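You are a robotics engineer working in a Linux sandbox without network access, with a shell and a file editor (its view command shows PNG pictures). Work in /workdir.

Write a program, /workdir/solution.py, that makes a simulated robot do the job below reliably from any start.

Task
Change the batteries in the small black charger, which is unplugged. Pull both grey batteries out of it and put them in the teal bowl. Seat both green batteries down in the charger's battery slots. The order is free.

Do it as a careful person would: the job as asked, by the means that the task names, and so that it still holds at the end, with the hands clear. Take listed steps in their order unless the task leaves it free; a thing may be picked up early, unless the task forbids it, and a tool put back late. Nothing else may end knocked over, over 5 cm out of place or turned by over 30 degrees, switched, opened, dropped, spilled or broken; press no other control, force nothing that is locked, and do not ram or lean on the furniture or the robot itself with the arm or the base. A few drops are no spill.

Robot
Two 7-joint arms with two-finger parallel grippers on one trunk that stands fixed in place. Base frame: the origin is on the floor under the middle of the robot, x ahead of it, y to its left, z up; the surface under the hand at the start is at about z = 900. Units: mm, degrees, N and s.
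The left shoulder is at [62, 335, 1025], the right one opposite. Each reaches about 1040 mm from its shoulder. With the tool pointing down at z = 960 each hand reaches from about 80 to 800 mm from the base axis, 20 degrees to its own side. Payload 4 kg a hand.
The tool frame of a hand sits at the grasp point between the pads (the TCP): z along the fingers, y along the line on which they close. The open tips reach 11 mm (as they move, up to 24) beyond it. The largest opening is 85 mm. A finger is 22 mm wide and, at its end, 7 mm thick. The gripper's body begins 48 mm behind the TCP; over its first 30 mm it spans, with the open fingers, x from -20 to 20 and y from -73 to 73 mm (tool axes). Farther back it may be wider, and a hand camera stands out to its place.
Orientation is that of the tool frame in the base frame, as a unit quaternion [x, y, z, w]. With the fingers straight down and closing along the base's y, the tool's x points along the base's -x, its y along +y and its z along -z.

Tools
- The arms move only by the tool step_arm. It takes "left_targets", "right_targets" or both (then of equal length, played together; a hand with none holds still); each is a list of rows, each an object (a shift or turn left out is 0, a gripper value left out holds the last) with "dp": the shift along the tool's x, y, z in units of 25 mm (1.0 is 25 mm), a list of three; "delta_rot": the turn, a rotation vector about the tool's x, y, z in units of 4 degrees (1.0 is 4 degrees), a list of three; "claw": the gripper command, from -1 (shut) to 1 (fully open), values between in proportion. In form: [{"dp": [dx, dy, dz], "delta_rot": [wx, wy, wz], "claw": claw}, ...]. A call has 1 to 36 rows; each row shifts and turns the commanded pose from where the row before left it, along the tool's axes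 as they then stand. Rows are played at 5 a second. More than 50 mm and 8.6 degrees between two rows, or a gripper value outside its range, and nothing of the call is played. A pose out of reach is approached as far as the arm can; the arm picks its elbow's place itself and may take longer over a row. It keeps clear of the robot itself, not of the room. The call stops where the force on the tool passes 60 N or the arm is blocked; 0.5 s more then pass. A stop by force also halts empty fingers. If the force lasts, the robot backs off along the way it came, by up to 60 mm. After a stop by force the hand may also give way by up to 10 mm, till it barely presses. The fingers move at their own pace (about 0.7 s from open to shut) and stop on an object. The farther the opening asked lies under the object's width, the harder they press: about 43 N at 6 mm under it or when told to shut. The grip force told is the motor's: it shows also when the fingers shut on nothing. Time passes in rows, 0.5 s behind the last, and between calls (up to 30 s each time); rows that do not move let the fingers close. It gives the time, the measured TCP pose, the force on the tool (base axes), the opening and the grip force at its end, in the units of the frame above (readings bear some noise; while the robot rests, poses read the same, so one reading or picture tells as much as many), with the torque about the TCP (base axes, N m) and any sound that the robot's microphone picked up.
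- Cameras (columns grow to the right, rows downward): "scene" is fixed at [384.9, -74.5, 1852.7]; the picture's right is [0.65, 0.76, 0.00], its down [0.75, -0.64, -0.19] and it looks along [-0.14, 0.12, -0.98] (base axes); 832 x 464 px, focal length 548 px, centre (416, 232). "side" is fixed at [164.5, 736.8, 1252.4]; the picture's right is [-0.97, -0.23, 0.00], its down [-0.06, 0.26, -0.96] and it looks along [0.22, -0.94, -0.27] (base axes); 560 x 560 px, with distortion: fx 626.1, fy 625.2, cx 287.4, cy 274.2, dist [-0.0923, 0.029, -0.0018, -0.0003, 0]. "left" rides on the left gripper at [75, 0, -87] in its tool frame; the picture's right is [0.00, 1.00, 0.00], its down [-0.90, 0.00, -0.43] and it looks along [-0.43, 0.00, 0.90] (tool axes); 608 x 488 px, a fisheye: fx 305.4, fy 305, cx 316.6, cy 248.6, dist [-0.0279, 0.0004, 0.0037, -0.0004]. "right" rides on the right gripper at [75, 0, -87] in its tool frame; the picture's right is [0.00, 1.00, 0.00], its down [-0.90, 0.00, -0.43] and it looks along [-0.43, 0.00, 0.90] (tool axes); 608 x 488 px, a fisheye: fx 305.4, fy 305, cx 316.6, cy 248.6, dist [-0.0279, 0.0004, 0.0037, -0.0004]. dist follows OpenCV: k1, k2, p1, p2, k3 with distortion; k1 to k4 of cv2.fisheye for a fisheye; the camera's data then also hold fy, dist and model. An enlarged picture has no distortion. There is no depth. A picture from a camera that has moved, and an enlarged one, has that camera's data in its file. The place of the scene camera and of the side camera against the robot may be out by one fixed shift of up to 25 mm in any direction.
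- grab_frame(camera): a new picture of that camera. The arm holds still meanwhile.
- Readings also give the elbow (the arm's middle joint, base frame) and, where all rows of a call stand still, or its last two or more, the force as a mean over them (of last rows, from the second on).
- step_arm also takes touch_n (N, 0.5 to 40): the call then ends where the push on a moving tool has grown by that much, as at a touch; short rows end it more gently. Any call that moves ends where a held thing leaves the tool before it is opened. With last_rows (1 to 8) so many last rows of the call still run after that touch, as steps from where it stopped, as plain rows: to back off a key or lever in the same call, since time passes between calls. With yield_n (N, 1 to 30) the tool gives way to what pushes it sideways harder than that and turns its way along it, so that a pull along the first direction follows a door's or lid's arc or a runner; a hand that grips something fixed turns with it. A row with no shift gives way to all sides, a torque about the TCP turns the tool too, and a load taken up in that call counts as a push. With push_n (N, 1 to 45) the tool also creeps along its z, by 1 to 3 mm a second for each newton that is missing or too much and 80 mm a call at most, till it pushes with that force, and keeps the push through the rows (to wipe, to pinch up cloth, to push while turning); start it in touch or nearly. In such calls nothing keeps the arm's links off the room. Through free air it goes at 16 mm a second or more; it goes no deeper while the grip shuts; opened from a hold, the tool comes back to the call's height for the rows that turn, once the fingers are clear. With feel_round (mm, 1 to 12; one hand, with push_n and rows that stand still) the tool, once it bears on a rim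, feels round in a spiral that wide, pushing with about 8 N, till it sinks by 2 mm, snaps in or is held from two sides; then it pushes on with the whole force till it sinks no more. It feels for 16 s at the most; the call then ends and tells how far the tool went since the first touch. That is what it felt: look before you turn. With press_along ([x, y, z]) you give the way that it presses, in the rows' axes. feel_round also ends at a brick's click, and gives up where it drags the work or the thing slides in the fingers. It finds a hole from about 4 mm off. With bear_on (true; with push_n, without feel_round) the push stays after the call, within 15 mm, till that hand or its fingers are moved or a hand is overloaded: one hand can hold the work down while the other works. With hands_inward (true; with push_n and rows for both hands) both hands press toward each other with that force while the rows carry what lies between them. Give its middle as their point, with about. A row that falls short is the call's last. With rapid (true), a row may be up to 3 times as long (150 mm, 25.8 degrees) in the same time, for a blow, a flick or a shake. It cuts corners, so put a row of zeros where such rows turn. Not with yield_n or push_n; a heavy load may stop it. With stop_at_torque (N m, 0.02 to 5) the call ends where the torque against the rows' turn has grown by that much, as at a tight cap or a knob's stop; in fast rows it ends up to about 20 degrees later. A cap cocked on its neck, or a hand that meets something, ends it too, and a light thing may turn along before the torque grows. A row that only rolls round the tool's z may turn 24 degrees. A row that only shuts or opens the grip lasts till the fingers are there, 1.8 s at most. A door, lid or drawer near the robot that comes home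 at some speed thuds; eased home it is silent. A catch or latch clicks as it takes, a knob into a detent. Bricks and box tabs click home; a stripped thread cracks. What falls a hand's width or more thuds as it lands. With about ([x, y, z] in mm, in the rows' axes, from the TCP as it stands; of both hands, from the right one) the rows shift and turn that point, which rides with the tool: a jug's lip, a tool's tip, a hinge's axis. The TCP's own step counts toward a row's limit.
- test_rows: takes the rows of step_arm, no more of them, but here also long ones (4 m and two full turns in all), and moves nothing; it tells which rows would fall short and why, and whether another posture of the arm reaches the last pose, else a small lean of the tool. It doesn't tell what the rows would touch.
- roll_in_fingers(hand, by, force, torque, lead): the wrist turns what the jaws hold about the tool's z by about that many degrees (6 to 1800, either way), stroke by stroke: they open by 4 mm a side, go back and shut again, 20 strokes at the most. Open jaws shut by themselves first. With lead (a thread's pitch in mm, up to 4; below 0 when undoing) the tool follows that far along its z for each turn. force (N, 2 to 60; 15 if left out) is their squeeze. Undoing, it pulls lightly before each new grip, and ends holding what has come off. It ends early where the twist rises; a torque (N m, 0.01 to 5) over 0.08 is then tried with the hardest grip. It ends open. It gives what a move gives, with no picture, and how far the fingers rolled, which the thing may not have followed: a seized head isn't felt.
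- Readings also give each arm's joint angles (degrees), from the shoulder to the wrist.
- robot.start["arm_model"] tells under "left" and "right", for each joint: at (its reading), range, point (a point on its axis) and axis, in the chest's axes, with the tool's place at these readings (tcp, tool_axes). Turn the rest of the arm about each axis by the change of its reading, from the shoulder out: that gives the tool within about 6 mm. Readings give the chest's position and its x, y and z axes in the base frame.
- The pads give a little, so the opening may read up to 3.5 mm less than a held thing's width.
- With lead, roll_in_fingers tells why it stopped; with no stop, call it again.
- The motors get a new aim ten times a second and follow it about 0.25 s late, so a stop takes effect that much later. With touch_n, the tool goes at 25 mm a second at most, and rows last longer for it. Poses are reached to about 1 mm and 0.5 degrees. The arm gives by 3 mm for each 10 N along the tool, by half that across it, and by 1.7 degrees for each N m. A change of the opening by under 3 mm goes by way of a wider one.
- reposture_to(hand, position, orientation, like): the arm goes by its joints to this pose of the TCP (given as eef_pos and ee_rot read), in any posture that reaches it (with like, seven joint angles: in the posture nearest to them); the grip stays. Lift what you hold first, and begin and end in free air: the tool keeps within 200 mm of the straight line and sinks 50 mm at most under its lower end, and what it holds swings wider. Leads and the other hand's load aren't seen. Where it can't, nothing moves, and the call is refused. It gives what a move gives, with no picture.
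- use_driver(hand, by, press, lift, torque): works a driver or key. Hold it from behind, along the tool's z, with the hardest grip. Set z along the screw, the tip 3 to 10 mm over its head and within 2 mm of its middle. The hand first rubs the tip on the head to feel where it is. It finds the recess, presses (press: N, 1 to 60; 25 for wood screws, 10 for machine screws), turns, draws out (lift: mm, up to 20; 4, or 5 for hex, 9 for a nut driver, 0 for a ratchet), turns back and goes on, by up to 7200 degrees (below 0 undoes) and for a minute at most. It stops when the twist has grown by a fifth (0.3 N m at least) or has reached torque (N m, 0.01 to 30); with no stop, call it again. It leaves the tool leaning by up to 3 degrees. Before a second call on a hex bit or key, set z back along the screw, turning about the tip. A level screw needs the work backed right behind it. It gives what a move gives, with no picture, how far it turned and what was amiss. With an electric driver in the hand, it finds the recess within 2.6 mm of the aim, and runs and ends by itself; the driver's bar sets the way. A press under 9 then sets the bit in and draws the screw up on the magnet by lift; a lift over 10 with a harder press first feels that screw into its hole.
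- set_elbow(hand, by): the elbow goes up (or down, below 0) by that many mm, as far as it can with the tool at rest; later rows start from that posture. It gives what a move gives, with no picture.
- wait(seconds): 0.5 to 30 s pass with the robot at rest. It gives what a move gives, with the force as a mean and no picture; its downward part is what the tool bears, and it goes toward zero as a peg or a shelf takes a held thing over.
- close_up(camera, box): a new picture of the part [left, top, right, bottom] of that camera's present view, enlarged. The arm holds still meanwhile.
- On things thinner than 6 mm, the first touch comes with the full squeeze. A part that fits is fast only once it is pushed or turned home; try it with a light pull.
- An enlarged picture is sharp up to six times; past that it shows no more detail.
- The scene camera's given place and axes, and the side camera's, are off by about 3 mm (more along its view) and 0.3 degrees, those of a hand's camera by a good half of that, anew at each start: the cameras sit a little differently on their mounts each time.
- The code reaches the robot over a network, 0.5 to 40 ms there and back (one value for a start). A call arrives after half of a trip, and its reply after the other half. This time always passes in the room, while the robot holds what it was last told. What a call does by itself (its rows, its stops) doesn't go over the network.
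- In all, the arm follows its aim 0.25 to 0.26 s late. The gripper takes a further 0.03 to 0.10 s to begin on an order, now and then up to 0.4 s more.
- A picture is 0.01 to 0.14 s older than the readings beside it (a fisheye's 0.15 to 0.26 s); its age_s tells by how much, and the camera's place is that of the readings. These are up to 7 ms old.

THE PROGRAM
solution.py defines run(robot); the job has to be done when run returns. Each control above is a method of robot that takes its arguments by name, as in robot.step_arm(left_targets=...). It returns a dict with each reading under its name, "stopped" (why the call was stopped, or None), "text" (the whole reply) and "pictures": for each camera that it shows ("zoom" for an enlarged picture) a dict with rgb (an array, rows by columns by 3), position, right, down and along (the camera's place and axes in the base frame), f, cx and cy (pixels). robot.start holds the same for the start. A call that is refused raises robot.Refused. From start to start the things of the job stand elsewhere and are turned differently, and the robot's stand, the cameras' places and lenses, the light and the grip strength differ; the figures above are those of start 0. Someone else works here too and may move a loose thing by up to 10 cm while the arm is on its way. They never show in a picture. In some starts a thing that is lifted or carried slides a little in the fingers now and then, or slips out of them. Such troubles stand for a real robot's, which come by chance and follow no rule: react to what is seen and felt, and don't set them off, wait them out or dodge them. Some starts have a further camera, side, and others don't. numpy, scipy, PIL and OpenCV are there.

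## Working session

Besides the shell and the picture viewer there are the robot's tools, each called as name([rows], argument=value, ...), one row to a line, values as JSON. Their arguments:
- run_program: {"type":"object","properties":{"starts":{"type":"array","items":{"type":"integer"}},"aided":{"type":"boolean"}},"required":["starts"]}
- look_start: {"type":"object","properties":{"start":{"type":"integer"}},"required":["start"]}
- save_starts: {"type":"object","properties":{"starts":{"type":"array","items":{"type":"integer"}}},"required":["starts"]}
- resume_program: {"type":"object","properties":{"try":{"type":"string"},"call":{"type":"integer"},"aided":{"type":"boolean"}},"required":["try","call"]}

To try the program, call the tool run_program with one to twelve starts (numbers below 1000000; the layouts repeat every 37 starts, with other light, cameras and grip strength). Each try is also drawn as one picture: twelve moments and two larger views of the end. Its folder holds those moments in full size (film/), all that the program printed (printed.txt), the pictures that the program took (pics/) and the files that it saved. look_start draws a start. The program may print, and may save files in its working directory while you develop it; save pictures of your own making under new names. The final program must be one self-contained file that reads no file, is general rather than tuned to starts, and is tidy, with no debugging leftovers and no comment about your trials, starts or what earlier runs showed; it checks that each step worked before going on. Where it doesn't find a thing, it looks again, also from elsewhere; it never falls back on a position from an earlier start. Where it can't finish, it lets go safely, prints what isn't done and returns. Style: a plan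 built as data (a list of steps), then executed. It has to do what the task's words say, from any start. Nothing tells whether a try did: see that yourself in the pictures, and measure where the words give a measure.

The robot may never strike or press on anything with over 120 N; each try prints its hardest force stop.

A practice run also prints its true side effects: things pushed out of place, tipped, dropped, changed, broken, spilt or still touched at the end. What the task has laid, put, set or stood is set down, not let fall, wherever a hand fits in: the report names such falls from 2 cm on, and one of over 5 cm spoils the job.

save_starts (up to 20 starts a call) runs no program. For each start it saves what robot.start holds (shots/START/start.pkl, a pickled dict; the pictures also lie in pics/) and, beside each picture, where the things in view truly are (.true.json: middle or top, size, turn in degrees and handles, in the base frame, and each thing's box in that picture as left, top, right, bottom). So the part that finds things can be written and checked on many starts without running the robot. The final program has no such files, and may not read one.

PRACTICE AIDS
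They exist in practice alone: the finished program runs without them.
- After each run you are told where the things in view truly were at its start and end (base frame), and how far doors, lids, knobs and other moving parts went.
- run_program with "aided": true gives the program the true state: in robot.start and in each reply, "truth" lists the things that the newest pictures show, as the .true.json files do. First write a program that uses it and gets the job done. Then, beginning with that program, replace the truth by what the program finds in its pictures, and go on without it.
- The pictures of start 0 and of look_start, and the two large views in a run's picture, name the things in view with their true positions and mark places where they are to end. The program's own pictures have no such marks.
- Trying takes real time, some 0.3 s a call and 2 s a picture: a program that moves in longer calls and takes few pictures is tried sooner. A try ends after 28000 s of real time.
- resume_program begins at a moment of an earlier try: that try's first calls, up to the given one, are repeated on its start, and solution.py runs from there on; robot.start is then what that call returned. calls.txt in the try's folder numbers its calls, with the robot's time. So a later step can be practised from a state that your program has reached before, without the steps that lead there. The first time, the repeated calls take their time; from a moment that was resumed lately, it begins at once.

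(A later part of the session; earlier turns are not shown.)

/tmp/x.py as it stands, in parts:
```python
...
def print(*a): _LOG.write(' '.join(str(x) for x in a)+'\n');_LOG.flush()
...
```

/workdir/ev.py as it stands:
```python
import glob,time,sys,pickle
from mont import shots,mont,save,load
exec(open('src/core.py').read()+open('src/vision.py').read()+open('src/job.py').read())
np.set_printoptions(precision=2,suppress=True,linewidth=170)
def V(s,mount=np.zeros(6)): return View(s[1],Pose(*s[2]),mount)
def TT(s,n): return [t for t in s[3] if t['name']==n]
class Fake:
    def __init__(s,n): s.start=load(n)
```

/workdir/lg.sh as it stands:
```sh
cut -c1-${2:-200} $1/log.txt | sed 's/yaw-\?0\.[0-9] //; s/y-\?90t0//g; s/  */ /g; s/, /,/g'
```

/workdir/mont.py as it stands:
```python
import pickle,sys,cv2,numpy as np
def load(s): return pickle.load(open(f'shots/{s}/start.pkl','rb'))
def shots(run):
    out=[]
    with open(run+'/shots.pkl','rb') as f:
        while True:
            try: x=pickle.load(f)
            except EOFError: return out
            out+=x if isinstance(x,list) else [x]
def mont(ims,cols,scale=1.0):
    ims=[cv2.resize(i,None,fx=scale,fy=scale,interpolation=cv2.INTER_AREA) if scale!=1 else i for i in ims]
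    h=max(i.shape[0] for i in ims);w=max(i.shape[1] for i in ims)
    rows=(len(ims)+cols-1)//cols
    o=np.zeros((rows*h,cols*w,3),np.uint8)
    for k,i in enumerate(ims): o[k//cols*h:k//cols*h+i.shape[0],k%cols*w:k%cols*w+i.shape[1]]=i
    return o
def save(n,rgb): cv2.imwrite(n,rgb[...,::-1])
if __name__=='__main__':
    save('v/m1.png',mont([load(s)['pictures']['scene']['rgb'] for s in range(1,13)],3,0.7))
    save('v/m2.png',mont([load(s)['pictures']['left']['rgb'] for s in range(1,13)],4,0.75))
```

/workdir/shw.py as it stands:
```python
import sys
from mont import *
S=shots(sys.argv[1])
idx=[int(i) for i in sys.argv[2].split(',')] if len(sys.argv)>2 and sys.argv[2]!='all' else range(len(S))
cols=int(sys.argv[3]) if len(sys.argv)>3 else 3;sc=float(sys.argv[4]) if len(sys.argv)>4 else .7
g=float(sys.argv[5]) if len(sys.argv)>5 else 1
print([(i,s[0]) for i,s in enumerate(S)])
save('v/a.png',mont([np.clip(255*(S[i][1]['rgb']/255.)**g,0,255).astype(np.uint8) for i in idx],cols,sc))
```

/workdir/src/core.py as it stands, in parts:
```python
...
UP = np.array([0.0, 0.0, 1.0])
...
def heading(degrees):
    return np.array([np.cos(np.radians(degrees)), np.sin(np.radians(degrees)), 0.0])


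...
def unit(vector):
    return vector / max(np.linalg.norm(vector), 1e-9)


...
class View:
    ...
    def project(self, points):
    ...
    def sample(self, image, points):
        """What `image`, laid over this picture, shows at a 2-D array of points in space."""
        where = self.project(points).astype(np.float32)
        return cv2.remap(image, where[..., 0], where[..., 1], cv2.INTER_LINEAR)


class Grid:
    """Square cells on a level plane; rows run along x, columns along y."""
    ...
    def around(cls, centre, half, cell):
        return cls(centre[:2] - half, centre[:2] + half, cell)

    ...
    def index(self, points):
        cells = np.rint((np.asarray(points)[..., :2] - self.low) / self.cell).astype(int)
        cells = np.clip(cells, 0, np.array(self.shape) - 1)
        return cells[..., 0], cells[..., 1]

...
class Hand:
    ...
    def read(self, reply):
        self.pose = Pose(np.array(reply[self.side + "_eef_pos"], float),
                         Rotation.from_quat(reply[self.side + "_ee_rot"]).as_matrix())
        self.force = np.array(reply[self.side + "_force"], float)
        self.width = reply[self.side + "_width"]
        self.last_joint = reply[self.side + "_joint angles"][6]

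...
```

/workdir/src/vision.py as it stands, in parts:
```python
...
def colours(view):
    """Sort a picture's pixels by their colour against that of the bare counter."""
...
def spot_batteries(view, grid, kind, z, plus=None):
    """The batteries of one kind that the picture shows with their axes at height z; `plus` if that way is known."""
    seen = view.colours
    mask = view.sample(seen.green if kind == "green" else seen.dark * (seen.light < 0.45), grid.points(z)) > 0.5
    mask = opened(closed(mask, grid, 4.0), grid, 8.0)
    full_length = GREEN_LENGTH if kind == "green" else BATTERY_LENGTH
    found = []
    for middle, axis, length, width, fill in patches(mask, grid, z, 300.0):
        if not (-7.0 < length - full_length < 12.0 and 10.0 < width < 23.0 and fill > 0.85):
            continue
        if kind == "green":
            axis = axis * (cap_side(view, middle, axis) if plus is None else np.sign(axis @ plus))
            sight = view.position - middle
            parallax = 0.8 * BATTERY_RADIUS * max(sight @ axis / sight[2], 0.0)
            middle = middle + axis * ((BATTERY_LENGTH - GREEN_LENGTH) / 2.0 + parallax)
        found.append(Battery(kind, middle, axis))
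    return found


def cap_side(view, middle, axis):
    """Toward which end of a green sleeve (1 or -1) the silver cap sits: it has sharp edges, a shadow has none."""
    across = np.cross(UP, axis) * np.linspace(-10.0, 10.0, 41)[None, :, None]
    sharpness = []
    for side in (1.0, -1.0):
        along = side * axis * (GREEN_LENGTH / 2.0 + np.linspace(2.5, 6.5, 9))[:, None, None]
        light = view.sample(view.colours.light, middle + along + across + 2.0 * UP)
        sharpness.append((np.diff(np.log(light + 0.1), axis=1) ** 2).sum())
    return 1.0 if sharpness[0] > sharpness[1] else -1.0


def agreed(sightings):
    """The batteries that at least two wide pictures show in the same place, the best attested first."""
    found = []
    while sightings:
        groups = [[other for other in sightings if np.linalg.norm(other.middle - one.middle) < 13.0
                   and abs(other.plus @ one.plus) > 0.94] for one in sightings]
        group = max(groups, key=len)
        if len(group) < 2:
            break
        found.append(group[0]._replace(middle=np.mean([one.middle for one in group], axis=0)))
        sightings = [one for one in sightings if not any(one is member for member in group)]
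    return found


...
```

```bash
cd /workdir && grep -v '^  shot' runs/017_start61/log.txt | cut -c1-210 | sed 's/yaw-\?0\.[0-9] //; s/y-\?90t0//g; s/  */ /g; s/, /,/g' | head -150
```

```text
 #1 t2.4 l n9 [268.3,419.6,1148.7] yaw49.8 lean[-0.2 -0.2] F[0.6,0.5,-0.3] w0.3 | Sl0.9 Sr0.9 bw(447,-59,921)y139t0 ch(580,80,916) gr(307,183,907) gr(330,29,907) sp(586,92,932) sp(58
 #2 t5.0 r n10 [269.7,-418.9,1150.5] yaw-49.9 lean[ 0.2 -0.2] F[-0.7,-0.2,-0.9] w0.0 
 #3 t6.5 l n5 [337.8,359.9,1128.7] yaw40.1 lean[ 5.1 -6. ] F[-0.3,0.0,0.3] w0.3 | Sl0.9 Sr0.9 ch(580,80,916)
 #5 t8.4 l n7 [499.5,329.0,1129.4] yaw30.0 lean[ 4. -7.] F[0.2,0.2,-0.4] w0.3 
 #7 t10.6 l n8 [518.0,108.8,1127.7] lean[ 0.2 -8. ] F[-0.4,0.1,-1.3] w0.3 
 #9 t12.6 l n7 [341.1,109.2,1127.2] lean[ 0.1 -8.1] F[-0.1,0.5,-0.9] w0.3 
 #11 t15.1 l n10 [270.2,418.9,1148.7] yaw49.9 lean[ 0.1 -0.3] F[-0.2,0.5,0.4] w0.3 
 #12 t17.2 r n8 [337.9,-218.0,1129.1] yaw-25.0 lean[-3.3 -7.4] F[0.1,-0.5,1.3] w0.0 | Sr0.9 ch(580,80,916)
 #14 t19.2 r n7 [498.5,-209.1,1128.8] yaw-9.9 lean[-1.4 -7.9] F[-0.4,-1.1,-0.6] w0.0 | Sl0.9
 #16 t21.2 r n7 [519.2,-42.7,1130.3] lean[-0. -7.9] F[0.5,0.7,0.2] w0.0 
 #18 t23.1 r n7 [339.7,-40.5,1130.6] lean[-0. -7.9] F[-0.1,-0.1,-0.3] w0.0 
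> survey (([583.45,80.78,931.0],[1.0,0.09,-0.0]),[448.0,-60.0,904.0],(green,[308.38,183.37,907.0],[1.0,0.0,0.0]),(green,[331.54,29.58,907.0],[1.0,0.01,-0.0]))
> choose_pull Way(0.2,right,[584.7 66.3 951.3],y5,(-1,7.00,([0.0,0.0,20.5],0.00)))
 #20 t30.4 r n10 [605.3,80.5,1045.7] yaw4.8 lean[ 5.2 -7.2] F[0.7,-0.3,0.0] w0.0 
 #22 t33.7 r n3 [590.1,80.8,1035.8] lean[ 3.8 -4.8] F[0.1,-0.5,0.7] w0.0 
 #24 t35.3 r n4 [594.3,81.8,981.5] lean[ 1.3 -1.6] F[-0.2,0.5,0.4] w0.0 
 #26 t39.2 r n15 [554.5,11.7,996.4] yaw-89.4 lean[ 0.3 -0.2] F[0.4,-0.8,-0.3] w0.0 
 #28 t43.1 r n15 [473.0,80.6,996.1] yaw-179.4 lean[ 0.2 -0.2] F[0.7,0.1,0.1] w0.0 
> fit_mount ([3.06,-0.55,0.59,-0.14,-0.9,0.12],0.24)
 #30 t49.4 r n27 [607.3,81.4,997.4] lean[ 3.6 -4.6] F[-1.6,0.7,0.0] w0.0 
> see_charger ([587.96,80.93,931.0],[1.0,0.0,-0.0])
 #32 t51.2 r n4 [587.5,66.1,968.8] lean[7. 0.1] F[0.5,0.4,0.2] w16.0 
> see_charger ([587.83,80.63,931.0],[1.0,0.0,-0.0])
 #34 t54.2 r n14 [588.1,66.7,952.4] lean[6.9 0.1] F[-0.8,0.9,0.8] w16.0 TOUCH | Sl1.0 Sr1.0 sp(586,92,931)y90t1 sp(587,68,931)y90t3
 #35 t55.8 r n4 [588.0,66.6,952.4] lean[6.9 0.1] F[1.0,-0.5,0.6] w14.2 | ch(580,81,916) sp(586,69,931)y90t3 sp(586,93,931)y90t1
 #36 t56.7 r n2 [588.0,66.7,952.3] lean[6.9 0. ] F[-0.3,-0.8,2.8] w14.2 | sp(587,69,931)y90t3
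 #37 t59.0 r n9 [587.7,59.8,956.0] lean[25.2 -0.2] F[0.4,0.9,4.7] w14.2 | sp(586,94,931)y90t1 sp(587,69,937)y90t21
 #38 t60.7 r n6 [587.4,59.0,974.5] lean[25.1 0.1] F[0.4,0.6,-1.1] w14.2 | Sl0.9 Sr0.0 ch(580,80,916) sp(586,68,955)y90t21 sp(586,92,931)y90t1
> see_charger ([587.58,80.72,931.0],[1.0,-0.0,0.0])
 #40 t63.8 r n11 [446.8,-71.4,992.5] lean[0.2 0.1] F[0.1,-0.1,-0.6] w14.2 | sp(445,-71,971)y90t4
> see_bowl [447.0,-58.0,904.0]
 #42 t66.4 r n10 [446.6,-70.4,951.6] lean[0.2 0.1] F[0.5,0.4,0.3] w14.2 | sp(445,-70,930)y90t4
 #43 t69.3 r n15 [446.1,-70.0,932.3] lean[0.2 0.1] F[0.1,0.7,-0.2] w14.2 TOUCH | sp(445,-70,911)y90t4
 #44 t70.6 r n4 [446.1,-70.0,932.3] lean[0.2 0.1] F[0.9,-0.7,0.0] w17.7 | sp(445,-72,911)y90t12
 #45 t72.1 r n5 [445.8,-70.1,956.0] lean[0.3 0. ] F[0.2,0.4,0.0] w17.7 | sp(445,-73,911)y90t15
 #46 t72.8 r n1 [446.6,-70.2,986.3] lean[ 0.3 -0. ] F[0.0,0.4,-0.4] w17.7 
> choose_pull Way(2.0,left,[587.6 90.9 951.4],y-0,(1,-5.00,([0.0,0.0,20.5],0.00)))
 #47 t76.8 r n16 [270.5,-419.8,1149.8] yaw-50.1 lean[-0.3 -0.4] F[0.1,0.1,0.7] w0.0 
 #48 t80.3 l n15 [606.6,79.6,1047.9] lean[ 0.3 -0.3] F[-0.4,-0.3,-1.0] w0.3 | Sl0.9 Sr0.0 ch(580,80,916)
 #50 t83.0 l n3 [587.7,79.4,1037.7] lean[ 0.2 -0.5] F[-0.5,0.6,0.0] w0.3 
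 #52 t84.6 l n4 [592.0,79.3,982.7] lean[ 0.3 -0.3] F[-1.2,-0.1,0.4] w0.3 
 #54 t88.2 l n14 [552.0,148.4,995.7] yaw90.2 lean[ 0.2 -0.3] F[0.4,-0.6,-0.2] w0.3 
 #56 t91.8 l n14 [473.2,78.6,994.4] yaw-179.9 lean[ 0. -0.3] F[0.3,-0.5,-0.4] w0.3 
> fit_mount ([-0.49,0.45,1.96,0.07,0.27,-0.11],0.06)
 #58 t97.9 l n26 [607.6,79.1,996.2] lean[ 0.1 -0.3] F[0.4,0.5,-0.1] w0.3 
> see_charger ([586.73,80.26,931.0],[1.0,0.01,-0.0])
 #60 t99.5 l n4 [586.8,88.0,969.2] lean[ 5.3 -0.2] F[0.2,-0.5,0.2] w15.9 
> see_charger ([586.95,80.64,931.0],[1.0,0.01,-0.0])
 #62 t100.8 l n2 [587.5,91.3,969.1] lean[ 5.3 -0.2] F[0.8,-0.4,1.0] w15.9 
 #63 t101.8 l n2 [586.4,90.9,969.2] lean[ 5.3 -0.2] F[-0.1,-0.4,0.2] w15.9 
 #64 t104.5 l n14 [587.0,91.0,954.2] lean[ 5.3 -0.2] F[0.0,-0.2,0.9] w15.9 TOUCH | ch(581,80,916) sp(587,92,931)y90t1
 #65 t106.0 l n4 [586.8,91.0,954.3] lean[ 5.3 -0.2] F[0.0,-0.7,0.3] w13.3 | Sl1.0 ch(580,81,916) sp(587,93,931)y90t1
 #66 t106.9 l n2 [587.5,91.0,954.1] lean[ 5.3 -0.3] F[-1.1,0.3,4.6] w13.3 | ch(581,81,916)
 #67 t109.2 l n9 [586.5,98.8,954.4] lean[-12.6 -0.6] F[-0.1,-0.1,-1.3] w13.3 | ch(580,80,916) sp(586,94,931)y90t19
 #68 t111.0 l n6 [586.4,98.8,977.4] lean[-12.7 -0.3] F[0.2,0.0,0.0] w13.3 | Sl0.0 ch(579,81,916)y-89t0 sp(586,94,954)y90t19
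> see_charger ([585.81,81.33,931.0],[1.0,0.01,-0.0])
 #70 t114.3 l n12 [445.8,-45.9,993.3] lean[-0.1 -0.1] F[0.0,0.4,0.5] w13.3 | sp(445,-46,970)y90t6
> see_bowl [446.0,-57.5,904.0]
 #72 t117.0 l n10 [445.2,-46.5,951.1] lean[-0.1 -0.1] F[-0.1,-0.4,0.1] w13.3 | sp(445,-46,927)y90t6
 #73 t119.8 l n15 [445.6,-46.0,934.6] lean[-0.1 -0.1] F[0.2,-0.3,0.4] w13.3 TOUCH | sp(445,-46,911)y90t6
 #74 t121.3 l n4 [445.6,-46.1,934.6] lean[-0.1 -0.2] F[-0.8,-0.9,0.0] w17.2 | sp(445,-45,911)y90t15
 #75 t122.6 l n4 [445.2,-46.0,959.2] lean[-0.1 -0.2] F[-0.1,-0.2,-0.2] w17.2 
 #76 t123.4 l n1 [444.7,-45.0,989.5] lean[-0.2 -0.1] F[0.3,-0.5,-0.8] w17.2 
 #77 t124.9 l n5 [500.5,-57.7,1058.6] lean[-0.1 -0.1] F[0.2,0.3,-0.5] w17.2 
> see_bowl [446.5,-58.5,904.0]
 #79 t126.4 l n4 [511.4,-58.0,1018.3] lean[-0. 0.1] F[0.6,-0.5,-0.6] w17.2 
> greys_in_bowl 2.73
> count_greys 2
 #81 t128.8 l n9 [372.5,185.0,988.8] lean[ 0. -0.] F[-0.3,0.6,0.2] w17.2 
> see_battery (green,[298.18,183.18,907.0],[-1.0,-0.0,0.0])
> choose_grip Way(0.0,left,[302.2 183.2 926.5],y0,(26.00,14.00,([4.0,0.0,19.47],0.00)))
 #83 t130.5 l n4 [302.4,184.2,963.4] lean[ 0. -0.] F[1.3,-0.4,-0.1] w26.4 
> see_battery (green,[307.43,183.33,907.0],[1.0,-0.0,-0.0])
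seat a green battery in the left slot: the pictures do not agree on the battery's plus end
 #85 t132.0 l n4 [303.2,183.2,995.6] lean[ 0. -0.] F[0.1,-0.1,-0.6] w26.4 
 #86 t133.9 l n7 [398.0,30.7,989.7] lean[-0. 0.1] F[0.0,-0.3,0.4] w26.4 
> see_battery (green,[330.42,29.3,907.0],[1.0,0.01,-0.0])
> choose_grip Way(0.0,left,[326.4 29.3 926.5],y-180,(26.00,14.00,([4.0,0.0,19.47],0.00)))
 #88 t140.3 l n27 [327.2,29.6,965.4] yaw-179.8 lean[-0.3 0.3] F[-0.5,-0.3,0.7] w26.4 
> see_battery (green,[331.3,29.29,907.0],[1.0,0.0,-0.0])
 #90 t142.8 l n9 [327.3,29.9,926.4] yaw-179.8 lean[-0.2 0.5] F[-0.2,-0.4,0.2] w26.4 
 #91 t144.3 l n4 [327.4,29.5,926.8] yaw-179.8 lean[-0.2 0.3] F[1.1,-1.1,0.2] w13.7 | gr(330,29,907)y90t1
 #92 t145.8 l n5 [326.4,29.7,951.6] yaw-179.9 lean[-0.3 0.3] F[-0.6,0.8,-0.9] w13.7 | gr(329,29,932)y90t1
 #93 t151.9 l n27 [585.9,93.4,1004.8] lean[ -0.1 -14.8] F[-0.3,-0.8,0.1] w13.7 | gr(588,93,985)y-89t15
> see_charger ([516.41,81.28,931.0],[-1.0,-0.0,0.0])
 #95 t158.2 l n27 [515.8,69.5,1005.6] yaw179.9 lean[-0.1 15.4] F[0.0,-0.3,0.3] w13.7 | gr(513,69,986)y90t15
> see_charger ([516.41,81.28,931.0],[-1.0,-0.0,0.0])
 #97 t159.9 l n4 [495.7,82.6,1046.9] yaw179.9 lean[-0.2 0.2] F[-0.1,-0.6,-0.2] w13.7 | gr(498,82,1027)y90t1
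 #99 t167.9 l n26 [586.7,94.5,1004.4] lean[ 0.1 -14.8] F[0.6,0.3,-1.1] w13.7 | gr(589,95,985)y-89t15
> see_charger ([516.72,80.81,931.0],[-1.0,-0.01,0.0])
> spot_held ([4.28,0.0,19.39],2.39)
 #101 t174.3 l n27 [515.3,69.2,973.8] yaw-179.7 lean[ 0.1 12.9] F[-0.8,-0.1,-1.0] w13.7 | gr(514,69,954)y90t13
> see_charger ([516.72,80.81,931.0],[-1.0,-0.01,0.0])
seat a green battery in the left slot: the charger has moved
 #103 t176.0 l n4 [520.4,69.6,1003.1] yaw-179.7 lean[ 0.1 12.9] F[0.8,0.0,-0.3] w13.7 | gr(519,70,983)y90t13
 #104 t178.1 l n8 [579.0,-21.3,943.5] yaw-179.5 lean[ 0. -2.2] F[0.4,-0.7,-0.4] w13.7 | gr(582,-21,924)y90t2
 #105 t180.9 l n14 [578.0,-20.1,927.6] yaw-179.5 lean[ 0.1 -2.1] F[0.0,0.5,0.5] w13.7 TOUCH | gr(582,-20,908)y90t2
 #106 t182.4 l n4 [578.9,-19.9,927.5] yaw-179.5 lean[ 0.1 -2.1] F[0.1,-0.5,0.5] w17.4 | gr(582,-18,907)y90t15
 #107 t183.8 l n4 [577.4,-20.6,952.0] yaw-179.5 lean[ 0. -2.2] F[0.3,-0.5,0.2] w17.4 
 #108 t188.7 l n22 [375.3,384.9,1128.8] yaw40.1 lean[ 5. -6.2] F[0.2,0.2,0.3] w0.0 
 #110 t190.7 l n7 [534.4,355.1,1128.8] yaw30.1 lean[ 3.9 -6.9] F[0.0,-0.3,-0.1] w0.0 
 #112 t192.9 l n8 [553.6,132.3,1129.7] lean[ 0. -8.3] F[-0.9,0.5,-0.4] w0.0 
 #114 t194.8 l n7 [376.5,135.7,1129.3] lean[-0.1 -8.3] F[0.2,-0.6,0.5] w0.0 
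 #116 t197.4 l n10 [270.2,420.8,1148.2] yaw49.8 lean[-0.2 -0.2] F[0.4,1.1,0.0] w0.0 
 #117 t199.7 r n9 [374.8,-194.6,1129.5] yaw-24.9 lean[-3.5 -7.6] F[-0.9,0.0,0.1] w0.0 | Sl0.0 Sr0.0 ch(579,81,916)y-89t0
 #119 t201.7 r n7 [536.9,-185.0,1131.9] yaw-10.2 lean[-1.6 -8.4] F[-0.1,-0.4,-0.2] w0.0 
 #121 t203.6 r n7 [555.6,-13.9,1128.1] lean[-0.3 -8.4] F[0.3,0.8,0.5] w0.0 
 #123 t205.6 r n7 [374.5,-17.0,1127.3] lean[-0.3 -8.5] F[-0.1,0.4,-0.7] w0.0 
> survey (([582.99,81.45,931.0],[-1.0,-0.07,0.0]),[450.0,-60.0,904.0],(green,[574.04,-17.31,907.0],[-1.0,-0.06,0.0]),(green,[308.82,183.05,907.0],[1.0,0.0,0.0]))
 #125 t212.1 r n10 [640.1,-18.9,988.5] lean[-0.3 -0.6] F[-0.7,-0.5,0.5] w0.0 
> see_battery (green,[583.98,-17.93,907.0],[1.0,0.0,-0.0])
> choose_grip Way(3.0,left,[580. -18. 926.5],y-180,(26.00,14.00,([4.0,0.0,19.47],0.00)))
 #127 t216.8 r n18 [271.7,-420.6,1147.9] yaw-49.9 lean[-0.3 -0.4] F[-1.2,0.5,0.3] w0.0 
 #128 t221.3 l n20 [579.3,-20.4,963.3] yaw-179.5 lean[-0.1 -0.2] F[0.4,-0.1,-0.4] w26.1 | Sl0.0 Sr0.0 ch(579,81,916)y-89t0
> see_battery (green,[583.34,-18.2,907.0],[1.0,0.01,-0.0])
 #130 t222.4 l n2 [580.2,-17.7,964.5] yaw-179.5 lean[-0.2 -0.2] F[0.5,-0.4,1.1] w26.1 
 #131 t223.3 l n2 [580.1,-17.8,964.2] yaw-179.5 lean[-0.2 -0.2] F[-0.3,-0.7,-0.1] w26.1 
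 #132 t224.3 l n2 [579.0,-17.9,965.6] yaw-179.5 lean[-0.2 -0.2] F[0.9,-0.3,0.6] w26.1 
 #133 t226.6 l n9 [578.7,-15.8,926.2] yaw-179.5 lean[-0.2 -0.2] F[0.1,-0.3,-0.7] w26.1 
 #134 t228.1 l n4 [578.7,-15.8,926.3] yaw-179.3 lean[-0.2 -0.2] F[-0.1,-0.1,0.5] w13.6 | gr(582,-16,907)y91t16
 #135 t229.6 l n5 [579.2,-16.1,951.1] yaw-179.3 lean[-0.2 -0.2] F[0.2,-1.0,0.1] w13.6 | gr(582,-16,932)y91t16
 #136 t231.6 l n7 [581.3,71.1,1003.2] yaw-176.2 lean[-1.4 14.8] F[-0.6,-0.5,-1.2] w13.6 | gr(580,71,984)y98t22
> see_charger ([582.99,81.45,931.0],[-1.0,-0.07,0.0])
 #138 t233.4 l n5 [563.5,82.7,1046.2] yaw-175.8 lean[-0.3 -0.1] F[0.0,-0.4,-0.6] w13.6 | gr(567,83,1027)y94t16
seat a green battery in the left slot: the charger is not where it was
 #140 t237.2 l n4 [563.9,82.3,1075.8] yaw-175.8 lean[-0.3 -0.1] F[0.6,-0.5,0.2] w13.6 | gr(567,83,1056)y94t16
 #141 t239.5 l n9 [459.3,80.1,942.1] yaw-175.8 lean[-0.3 -0.1] F[-0.2,-0.4,-0.5] w13.6 | gr(463,80,923)y94t16
 #142 t242.0 l n14 [460.0,80.3,926.5] yaw-175.8 lean[-0.3 -0.1] F[0.4,0.0,-0.2] w13.6 TOUCH | gr(464,80,907)y94t16
 #143 t243.5 l n4 [460.4,79.3,926.1] yaw-175.8 lean[-0.3 -0.1] F[0.8,0.6,0.4] w17.8 | gr(464,80,907)y94t15
 #144 t244.9 l n4 [460.1,80.7,950.5] yaw-175.8 lean[-0.3 -0.2] F[-0.2,0.3,-0.1] w17.8 
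 #145 t249.8 l n22 [311.1,405.0,1114.4] yaw39.7 lean[ 5.2 -6.3] F[0.6,-0.6,-0.3] w0.0 
 #147 t251.8 l n7 [470.9,374.1,1114.8] yaw29.9 lean[ 4.4 -6.8] F[1.0,-0.4,0.3] w0.0 | Sl0.0 Sr0.0 ch(579,81,916)y-89t0
 #149 t253.9 l n8 [490.3,155.2,1115.5] lean[-0. -8.] F[0.3,-0.3,0.0] w0.0 
 #151 t255.9 l n7 [310.3,154.1,1116.8] lean[-0. -8.1] F[0.0,0.3,-0.2] w0.0 
 #153 t258.2 l n9 [271.1,421.0,1150.6] yaw49.7 lean[0.1 0. ] F[0.5,0.1,-0.4] w0.0 
 #154 t260.6 r n9 [312.8,-176.6,1111.1] yaw-24.9 lean[-3.5 -7.4] F[0.8,-0.8,-0.3] w0.0 | Sl0.0 Sr0.0 ch(579,81,916)y-89t0
 #156 t262.6 r n7 [471.9,-166.3,1111.5] yaw-10.1 lean[-1.9 -8.4] F[0.6,1.0,0.3] w0.0 
 #158 t264.5 r n7 [490.3,4.4,1111.0] lean[-0.3 -8.3] F[0.5,0.4,0.3] w0.0 
 #160 t266.5 r n7 [311.0,2.5,1112.1] lean[-0.3 -8.3] F[1.0,0.2,-0.8] w0.0 
> survey (([586.84,83.44,931.0],[-1.0,-0.07,0.0]),[448.0,-60.0,904.0],(green,[460.31,81.04,907.0],[1.0,0.01,-0.0]),(green,[308.42,183.96,907.0],[1.0,-0.01,-0.0]))
 #162 t272.9 r n9 [525.5,79.2,987.3] lean[-0.3 -0.6] F[0.3,1.2,0.2] w0.0 
> see_battery (green,[465.55,80.42,907.0],[1.0,0.08,-0.0])
> choose_grip Way(3.0,left,[461.6 80.1 926.5],y-175,(26.00,14.00,([4.0,0.0,19.47],0.00)))
 #164 t277.6 r n19 [273.3,-420.0,1147.5] yaw-49.7 lean[-0.1 -0.2] F[0.8,-1.1,-0.6] w0.0 
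 #165 t282.2 l n20 [462.3,79.4,963.1] yaw-175.8 lean[ 0. -0.] F[0.0,0.6,0.0] w25.7 | Sl0.0 Sr0.0 ch(579,81,916)y-89t0
> see_battery (green,[464.91,80.19,907.0],[1.0,0.07,-0.0])
 #167 t283.2 l n2 [461.0,80.4,965.2] yaw-176.3 lean[ 0. -0.] F[0.4,0.0,-0.1] w25.7 
 #168 t285.6 l n9 [461.2,80.4,927.1] yaw-176.3 lean[ 0. -0.] F[0.0,-0.5,-1.3] w25.7 
 #169 t287.3 l n4 [461.2,80.4,927.1] yaw-176.3 lean[ 0. -0.] F[0.8,0.1,-0.2] w13.5 | gr(464,81,907)y94t14
 #170 t288.8 l n5 [460.9,79.2,951.7] yaw-176.3 lean[ 0. -0.] F[0.0,-0.4,-0.2] w13.5 | gr(463,79,931)y94t14
```

```bash
cd /workdir && cat > lg.sh <<'E'
grep -v '^  shot' $1/log.txt | sed 's/yaw-\?0\.[0-9] //; s/y-\?90t0//g; s/  */ /g; s/, /,/g; s/ F\[[^]]*\]//; s/lean\[ */[/; s/\.0\([],]\)/\1/g' | cut -c1-${2:-170}
E
sh lg.sh runs/017_start61 | tail -n +150 | grep -n -E "^seat|^get|^Not|^check|gr\(.*,[0-9]{2,3}\)y.*" | grep -v "^.*ch(579" | head -60
```

```text
1: #170 t288.8 l n5 [460.9,79.2,951.7] yaw-176.3 [0. -0.] w13.5 | gr(463,79,931)y94t14
2: #171 t291.8 l n12 [587.1,70,1005.1] yaw-176.3 [-0.8 14.9] w13.5 | gr(584,70,985)y97t20
5:seat a green battery in the left slot: the charger is not where it was
7: #176 t300.0 l n10 [481.5,160.4,941.2] yaw-176.2 [0. -0.2] w13.5 | gr(484,160,921)y94t14
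8: #177 t302.5 l n14 [479.8,160,926.9] yaw-176.2 [0. -0.1] w13.5 TOUCH | gr(482,160,907)y94t14
9: #178 t304.2 l n4 [479.8,160,926.9] yaw-176.2 [0. -0.1] w17.7 | gr(482,160,907)y94t15
28: #203 t345.6 l n4 [480.5,160.6,926.9] yaw-175.8 [0.1 0. ] w13.7 | gr(482,161,907)y94t14
29: #204 t347.2 l n5 [479.3,160.9,950.2] yaw-175.8 [0.2 0. ] w13.7 | gr(481,161,930)y94t14
30: #205 t349.6 l n9 [584.2,69.2,1004.9] yaw-175.5 [-0.9 15.2] w13.7 | gr(581,69,985)y98t21
33:seat a green battery in the left slot: the charger is not where it was
35: #210 t357.2 l n9 [582.7,-21.1,942.6] yaw-175.6 [-0.1 0.1] w13.7 | gr(584,-21,923)y94t15
36: #211 t359.9 l n14 [581.6,-21.5,926.8] yaw-175.6 [-0.1 0.1] w13.7 TOUCH | gr(583,-21,907)y94t15
39:Not done: seat a green battery in the left slot (the charger is not where it was).
59: #239 t406.4 l n4 [579.5,-20.9,925.9] yaw-175.6 [0.1 -0.1] w13.6 | gr(583,-20,907)y94t15
60: #240 t408.0 l n5 [580,-21.1,950.8] yaw-175.6 [0.1 -0.1] w13.6 | gr(584,-21,932)y94t15
61: #241 t410.1 l n8 [580.5,94.5,1003.5] yaw-174.6 [-1.4 14.7] w13.6 | gr(579,94,984)y99t21
64:seat a green battery in the right slot: the charger is not where it was
66: #246 t417.9 l n9 [459.3,80.5,942.5] yaw-174.5 [-0.1 -0. ] w13.6 | gr(463,81,923)y95t15
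67: #247 t420.5 l n14 [460.6,81,926.3] yaw-174.5 [0. -0.] w13.6 TOUCH | gr(464,81,907)y95t15
91: #277 t468.8 l n4 [459.8,81.3,926.2] yaw-175.0 [0.3 0. ] w13.5 | gr(464,82,907)y95t14
92: #278 t470.3 l n5 [460.5,80.2,951.7] yaw-175.0 [0.3 0. ] w13.5 | gr(465,81,932)y95t14
93: #279 t473.1 l n11 [584.5,93.9,1003.5] yaw-175.5 [-1.2 14.8] w13.5 | gr(584,94,984)y98t20
96:seat a green battery in the right slot: the charger is not where it was
98: #284 t481.1 l n10 [481.1,159.1,942.5] yaw-175.3 [0.2 0. ] w13.5 | gr(485,160,923)y95t14
99: #285 t483.8 l n14 [480.1,159.3,926.3] yaw-175.3 [0.2 -0.1] w13.5 TOUCH | gr(484,160,907)y95t14
100: #286 t485.3 l n4 [480.1,159.3,926.3] yaw-175.3 [0.2 -0.1] w17.7 | gr(484,160,907)y95t15
119: #311 t528.5 l n4 [480,158.9,926.5] yaw-174.8 [-0.1 -0. ] w13.3 | gr(484,159,907)y95t15
120: #312 t530.0 l n5 [480.8,159.1,951.5] yaw-174.8 [-0.1 -0. ] w13.3 | gr(485,159,932)y95t15
122:seat a green battery in the right slot: the left hand did not arrive (out of reach)
124:getting clear: the left hand did not arrive (out of reach)
125: #315 t536.5 l n15 [243.2,177.5,990.1] yaw-174.4 [-0.1 -0.2] w13.3 | gr(248,178,970)y95t15
128: #317 t538.4 l n5 [302.7,183.3,962.3] yaw-179.5 [0. -0.2] w26.5 ['heard: thud'] | gr(117,189,53)y34t105
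129:seat a green battery in the right slot: there is no battery between the fingers
132:getting clear: there is no battery between the fingers
134:seat a green battery in the right slot: there is no battery between the fingers
136:Not done: seat a green battery in the right slot (there is no battery between the fingers).
153:check the charger and the bowl: a green battery is not in its slot
158:check the charger and the bowl: a green battery is not in its slot
163:check the charger and the bowl: a green battery is not in its slot
168:check the charger and the bowl: a green battery is not in its slot
173:check the charger and the bowl: a green battery is not in its slot
175:Not done: check the charger and the bowl (a green battery is not in its slot).
```

```bash
cd /workdir && sh lg.sh runs/017_start61 260| tail -n +268 | head -14; grep -n "^31[2-5]" runs/017_start61/calls.txt | cut -c1-400; python3 - <<'E'
from mont import *
S=shots('runs/017_start61');print([(i,s[0]) for i,s in enumerate(S)][:36])
E
python3 shw.py runs/017_start61 8,9,10,11,12,13,28,29,30,31,32,33 4 0.5 >/dev/null
```

```text
 #311 t528.5 l n4 [480,158.9,926.5] yaw-174.8 [-0.1 -0. ] w13.3 | gr(484,159,907)y95t15
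 #312 t530.0 l n5 [480.8,159.1,951.5] yaw-174.8 [-0.1 -0. ] w13.3 | gr(485,159,932)y95t15
 #313 t532.2 l n11 [556.3,109.6,1021.9] yaw-174.7 [-1.2 11.2] w13.3 ['left hand out of reach,approached as far as the arm can: row 7 (row 7: joint 1 at its end (1 is at the shoulder); short by 6.0 mm and 1.0 degrees)'] | gr(557,109,1002)y98t19
seat a green battery in the right slot: the left hand did not arrive (out of reach)
 #314 t533.0 l n4 [558.5,110.5,1024.5] yaw-174.7 [-1.2 11.2] w13.3 ['left hand out of reach,approached as far as the arm can: row 1 (row 1: joint 1 at its end (1 is at the shoulder); short by 3.0 mm and 0.0 degrees)'] | gr(559,111,1004)y98t19
getting clear: the left hand did not arrive (out of reach)
 #315 t536.5 l n15 [243.2,177.5,990.1] yaw-174.4 [-0.1 -0.2] w13.3 | gr(248,178,970)y95t15
> see_battery (green,[307.66,183.25,907],[1,0,-0])
> choose_grip Way(0,left,[303.7 183.2 926.5],y-180,(26.00,14.00,([4,0,19.47],0.00)))
 #317 t538.4 l n5 [302.7,183.3,962.3] yaw-179.5 [0. -0.2] w26.5 ['heard: thud'] | gr(117,189,53)y34t105
seat a green battery in the right slot: there is no battery between the fingers
 #318 t539.7 l n4 [302.4,183.3,994.8] yaw-179.5 [-0.2 -0.3] w26.5 
 #319 t541.4 l n6 [340.7,119,941.3] yaw-179.5 [0. -0.3] w26.5 
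getting clear: there is no battery between the fingers
312:312 530.0 s step_arm
313:313 532.2 s step_arm
314:314 533.0 s step_arm
315:315 536.5 s step_arm
[(0, '_run_code_survey_left'), (1, '_run_code_survey_left'), (2, '_run_code_survey_left'), (3, '_run_code_survey_left'), (4, '_run_code_survey_right'), (5, '_run_code_survey_right'), (6, '_run_code_survey_right'), (7, '_run_code_survey_right'), (8, 'calibrate_find_charger_right'), (9, 'pull_calibrate_right'), (10, 'pull_calibrate_right'), (11, 'pull_calibrate_right'), (12, 'pull_calibrate_right'), (13, 'pull_face_charger_right'), (14, 'pull_see_charger_right'), (15, 'pull_see_charger_right'), (16, 'put_in_bowl_see_bowl_right'), (17, 'calibrate_find_charger_left'), (18, 'pull_calibrate_left'), (19, 'pull_calibrate_left'), (20, 'pull_calibrate_left'), (21, 'pull_calibrate_left'), (22, 'pull_face_charger_left'), (23, 'pull_see_charger_left'), (24, 'pull_see_charger_left'), (25, 'put_in_bowl_see_bowl_left'), (26, 'find_bowl_see_bowl_left'), (27, 'gather_greys_count_greys_left'), (28, 'find_battery_see_battery_left'), (29, 'take_see_battery_left'), (30, 'find_battery_see_battery_left'), (31, 'take_see_battery_left'), (32, 'fill_slot_lay_in_left'), (33, 'fill_slot_lay_in_left'), (34, 'lay_in_find_charger_left'), (35, 'fill_slot_lay_in_left')]
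```

View /workdir/v/a.png

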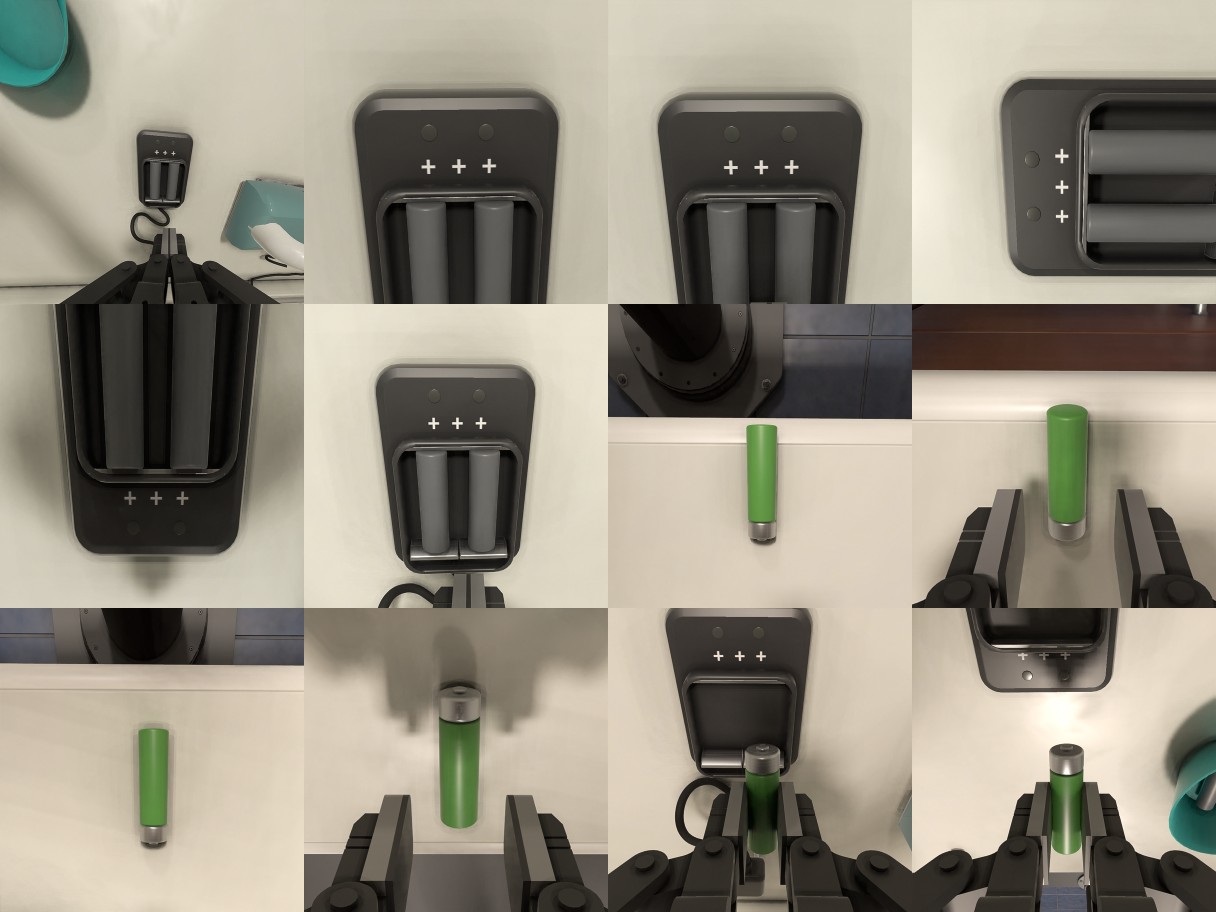

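```bash
cd /workdir && python3 - <<'E'
from mont import *
d=load(0)
for s in('left','right'):
    m=d['arm_model'][s]
    print(s, m if not isinstance(m,dict) else {k:v for k,v in m.items() if k!='joints'})
    if isinstance(m,dict) and 'joints' in m:
        for j in m['joints']: print('  ',j)
for i in (0,1,2,3,4,5): print(load(i)['left_joint angles'],load(i)['right_joint angles'],load(i)['chest position'])
E
ls runs/017_start61 runs/017_start61/pics | head -20; head -c 600 runs/017_start61/calls.txt
```

```text
left {'at': [26.71, 0.4, -2.62, 81.6, 0.02, 98.0, 150.66], 'range': [[-175.0, 175.0], [-126.0, 126.0], [-175.0, 175.0], [2.0, 145.0], [-175.0, 175.0], [-117.0, 117.0], [-175.0, 175.0]], 'point': [[60.0, 330.0, -128.4], [62.4, 334.8, 0.0], [66.6, 339.8, 210.4], [64.8, 333.6, 420.8], [241.6, 226.9, 449.7], [333.0, 175.4, 464.5], [332.9, 175.2, 297.0]], 'axis': [[0.0, 0.0, -1.0], [0.4495, 0.8933, 0.0], [0.0063, -0.0032, 1.0], [0.4899, 0.8718, -0.0003], [0.8633, -0.4851, 0.1391], [0.4899, 0.8718, 0.0], [-0.0001, 0.0, -1.0]], 'slides': [False, False, False, False, False, False, False], 'tcp': [332.9, 175.2, 155.0], 'tool_axes': [[-1.0, 0.0, 0.0001], [0.0, 1.0, 0.0], [-0.0001, 0.0, -1.0]]}
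right {'at': [6.84, 16.81, -28.06, 72.77, 7.81, 92.26, 146.4], 'range': [[-175.0, 175.0], [-126.0, 126.0], [-175.0, 175.0], [2.0, 145.0], [-175.0, 175.0], [-117.0, 117.0], [-175.0, 175.0]], 'point': [[60.0, -330.0, -128.4], [60.6, -335.3, 0.0], [121.8, -334.4, 201.4], [178.7, -321.9, 403.6], [348.7, -201.5, 412.8], [436.8, -142.9, 417.0], [436.7, -142.7, 249.5]], 'axis': [[0.0, 0.0, 1.0], [-0.1192, 0.9929, 0.0], [-0.2872, -0.0345, -0.9573], [-0.5522, 0.8225, 0.136], [-0.8326, -0.5524, -0.0397], [-0.5529, 0.8333, 0.0003], [0.0, -0.0003, 1.0]], 'slides': [False, False, False, False, False, False, False], 'tcp': [436.7, -142.6, 107.5], 'tool_axes': [[-1.0, 0.0006, 0.0], [0.0006, 1.0, 0.0003], [0.0, 0.0003, -1.0]]}
[26.7, 0.4, -2.6, 81.6, 0.0, 98.0, 150.7] [6.8, 16.8, -28.1, 72.8, 7.8, 92.3, 146.4] [0.2, -0.1, 1024.7]
[5.6, 4.1, -9.0, 75.1, 0.6, 100.9, 165.5] [30.8, 7.0, -4.6, 72.0, 0.6, 100.9, 144.8] [0.0, 0.0, 1024.8]
[0.3, 16.6, -35.3, 74.1, 9.5, 92.1, 145.8] [33.7, 7.8, -2.0, 71.1, 0.3, 101.1, 144.4] [-0.1, 0.1, 1024.8]
[135.9, -23.9, 87.8, 79.9, 24.2, 100.1, 136.2] [36.0, 10.1, -2.1, 72.6, 0.4, 97.3, 142.0] [0.0, -0.1, 1024.9]
[-21.7, 12.5, -51.6, 81.4, 9.8, 90.7, 150.9] [8.7, 18.6, -28.8, 70.6, 8.8, 92.9, 144.3] [0.1, -0.1, 1024.8]
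[-23.2, 13.8, -55.2, 80.9, 11.3, 91.0, 149.0] [12.0, 19.6, -26.3, 68.9, 8.5, 93.4, 143.6] [0.1, 0.0, 1024.9]
runs/017_start61:
calls.txt
film
film.png
log.txt
pics
printed.txt
shots.pkl
solution.py

runs/017_start61/pics:
000_left.json
000_left.png
000_right.json
000_right.png
000_scene.json
000_scene.png
000_side.json
000_side.png
005_left.json
1 2.4 s step_arm
2 5.0 s step_arm
3 6.5 s step_arm
4 6.5 s grab_frame
5 8.4 s step_arm
6 8.4 s grab_frame
7 10.6 s step_arm
8 10.6 s grab_frame
9 12.6 s step_arm
10 12.6 s grab_frame
11 15.1 s step_arm
12 17.2 s step_arm
13 17.3 s grab_frame
14 19.2 s step_arm
15 19.2 s grab_frame
16 21.2 s step_arm
17 21.2 s grab_frame
18 23.1 s step_arm
19 23.1 s grab_frame
20 30.4 s step_arm
21 30.4 s close_up
22 33.7 s step_arm
23 33.8 s close_up
24 35.3 s step_arm
25 35.3 s close_up
26 39.2 s step_arm
27 39.2 s close_up
28 43.1 s step_arm
29 43.1 s close_up
30 49.4 s step_arm
31 49.5 s close_up
32 51.2 s 
```

```bash
cd /workdir && python3 - <<'E'
s=open('src/vision.py').read()
a=s.index("def cap_side(");b=s.index("def agreed(")
s=s[:a]+'''def cap_side(view, middle, half_sleeve):
    """At which end of a green sleeve (1 or -1) the silver cap sits: its edges and glints run along the battery."""
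    axis = unit(half_sleeve)
    across = np.cross(UP, axis) * np.linspace(-9.5, 9.5, 39)[None, :, None]

    def streaks(end, first, last):
        along = end * (half_sleeve + axis * np.linspace(first, last, 9)[:, None, None])
        light = np.minimum(view.sample(view.colours.light, middle + along + across), 1.1)
        return np.abs(np.diff(light.mean(axis=0))).sum()

    one, other = (streaks(end, 1.5, 5.5) - streaks(end, 14.0, 18.0) for end in (1.0, -1.0))
    CAP.append((one,other))
    return 1.0 if one > other else -1.0


'''+s[b:]
s=s.replace("cap_side(view, middle, axis) if plus","cap_side(view, middle, axis * length / 2.0) if plus")
open('src/vision.py','w').write(s)
E
cat > t8.py <<'E'
import ev
from ev import *
ev.CAP=[]
res=[]
for r in sorted(glob.glob('runs/0*')):
    if int(r[5:8])<int(sys.argv[1]): continue
    try: S=shots(r)
    except Exception: continue
    for i,s in enumerate(S):
        if len(s)<4 or not any(k in s[0] for k in('see_battery','green_left','survey')): continue
        v=V(s,s[4]) if len(s)>4 else V(s)
        for t in TT(s,'rechargeable battery'):
            c=np.array(t['centre'],float)
            if abs(c[2]-907)>2: continue
            px=v.project(c)
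            if not(0<px[0]<v.rgb.shape[1] and 0<px[1]<v.rgb.shape[0]): continue
            ev.CAP.clear()
            f=spot_batteries(v,Grid.around(c,40,.5),'green',907)
            if len(f)==1:
                tp=heading(t['yaw']-90);ok=f[0].plus@tp>0
                a,b=sorted(ev.CAP[0])[::-1]
                res.append((r[5:],i,'survey' in s[0],ok,a,b,(f[0].middle-c)@tp,(f[0].middle-c)@np.cross(UP,tp)))
            elif 'survey' not in s[0]: print('miss',r,i,c,len(f))
for sv in(False,True):
    R=[x for x in res if x[2]==sv];print('survey' if sv else 'close',len(R),sum(x[3] for x in R))
    A=np.array([x[4:] for x in R if x[3]]);print(' ok: best',np.percentile(A[:,0],[0,10,50]),'other',np.percentile(A[:,1],[50,90,100]),'margin',np.percentile(A[:,0]-A[:,1],[0,10,50]),'along',np.percentile(A[:,2],[0,10,50,90,100]),'across',np.percentile(A[:,3],[0,10,50,90,100]))
    for x in R:
        if not x[3]: print('  wrong',x[:2],np.round(x[4:],2))
E
python3 t8.py 15
```

```text
close 23 23
 ok: best [0.6  0.75 0.86] other [0.07 0.14 0.2 ] margin [0.45 0.69 0.79] along [-1.28 -0.63  0.6   1.59  1.74] across [-0.51 -0.15  0.29  0.63  0.88]
survey 132 113
 ok: best [0.05 0.37 0.68] other [0.18 0.37 0.46] margin [0.02 0.16 0.51] along [-3.17 -0.67  1.07  3.76  5.51] across [-6.16 -1.46  0.75  2.16  7.94]
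  wrong ('015_start45', 3) [  0.26  -0.05 -12.62  -2.37]
  wrong ('015_start45', 8) [  0.37   0.25 -12.26   3.14]
  wrong ('015_start45', 9) [  0.17   0.14 -10.8    3.76]
  wrong ('015_start45', 11) [  0.49   0.31 -13.7    2.71]
  wrong ('015_start49', 1) [ 0.91  0.9  -7.07  0.15]
  wrong ('015_start49', 3) [  0.23   0.22 -14.49  -0.16]
  wrong ('015_start49', 10) [  0.73   0.34 -10.6    5.57]
  wrong ('015_start49', 11) [  0.19   0.12 -10.05   3.76]
  wrong ('015_start51', 9) [  0.68   0.09 -10.63  -0.1 ]
  wrong ('015_start51', 11) [  0.25  -0.08 -16.59   0.45]
  wrong ('015_start53', 3) [  0.34   0.29 -10.06  -0.86]
  wrong ('015_start53', 11) [ 0.28  0.14 -9.53  6.85]
  wrong ('015_start61', 8) [ 0.28  0.24 -9.53  1.27]
  wrong ('017_start61', 65) [ 0.43  0.39 -9.9   1.15]
  wrong ('017_start61', 74) [  0.59   0.31 -10.     0.84]
  wrong ('017_start61', 85) [  0.44   0.41 -11.96   2.58]
  wrong ('017_start61', 89) [ 0.54  0.48 -9.64  0.77]
  wrong ('017_start61', 100) [  0.2    0.06 -15.     0.13]
  wrong ('017_start61', 101) [  0.5    0.45 -10.08   0.74]
```

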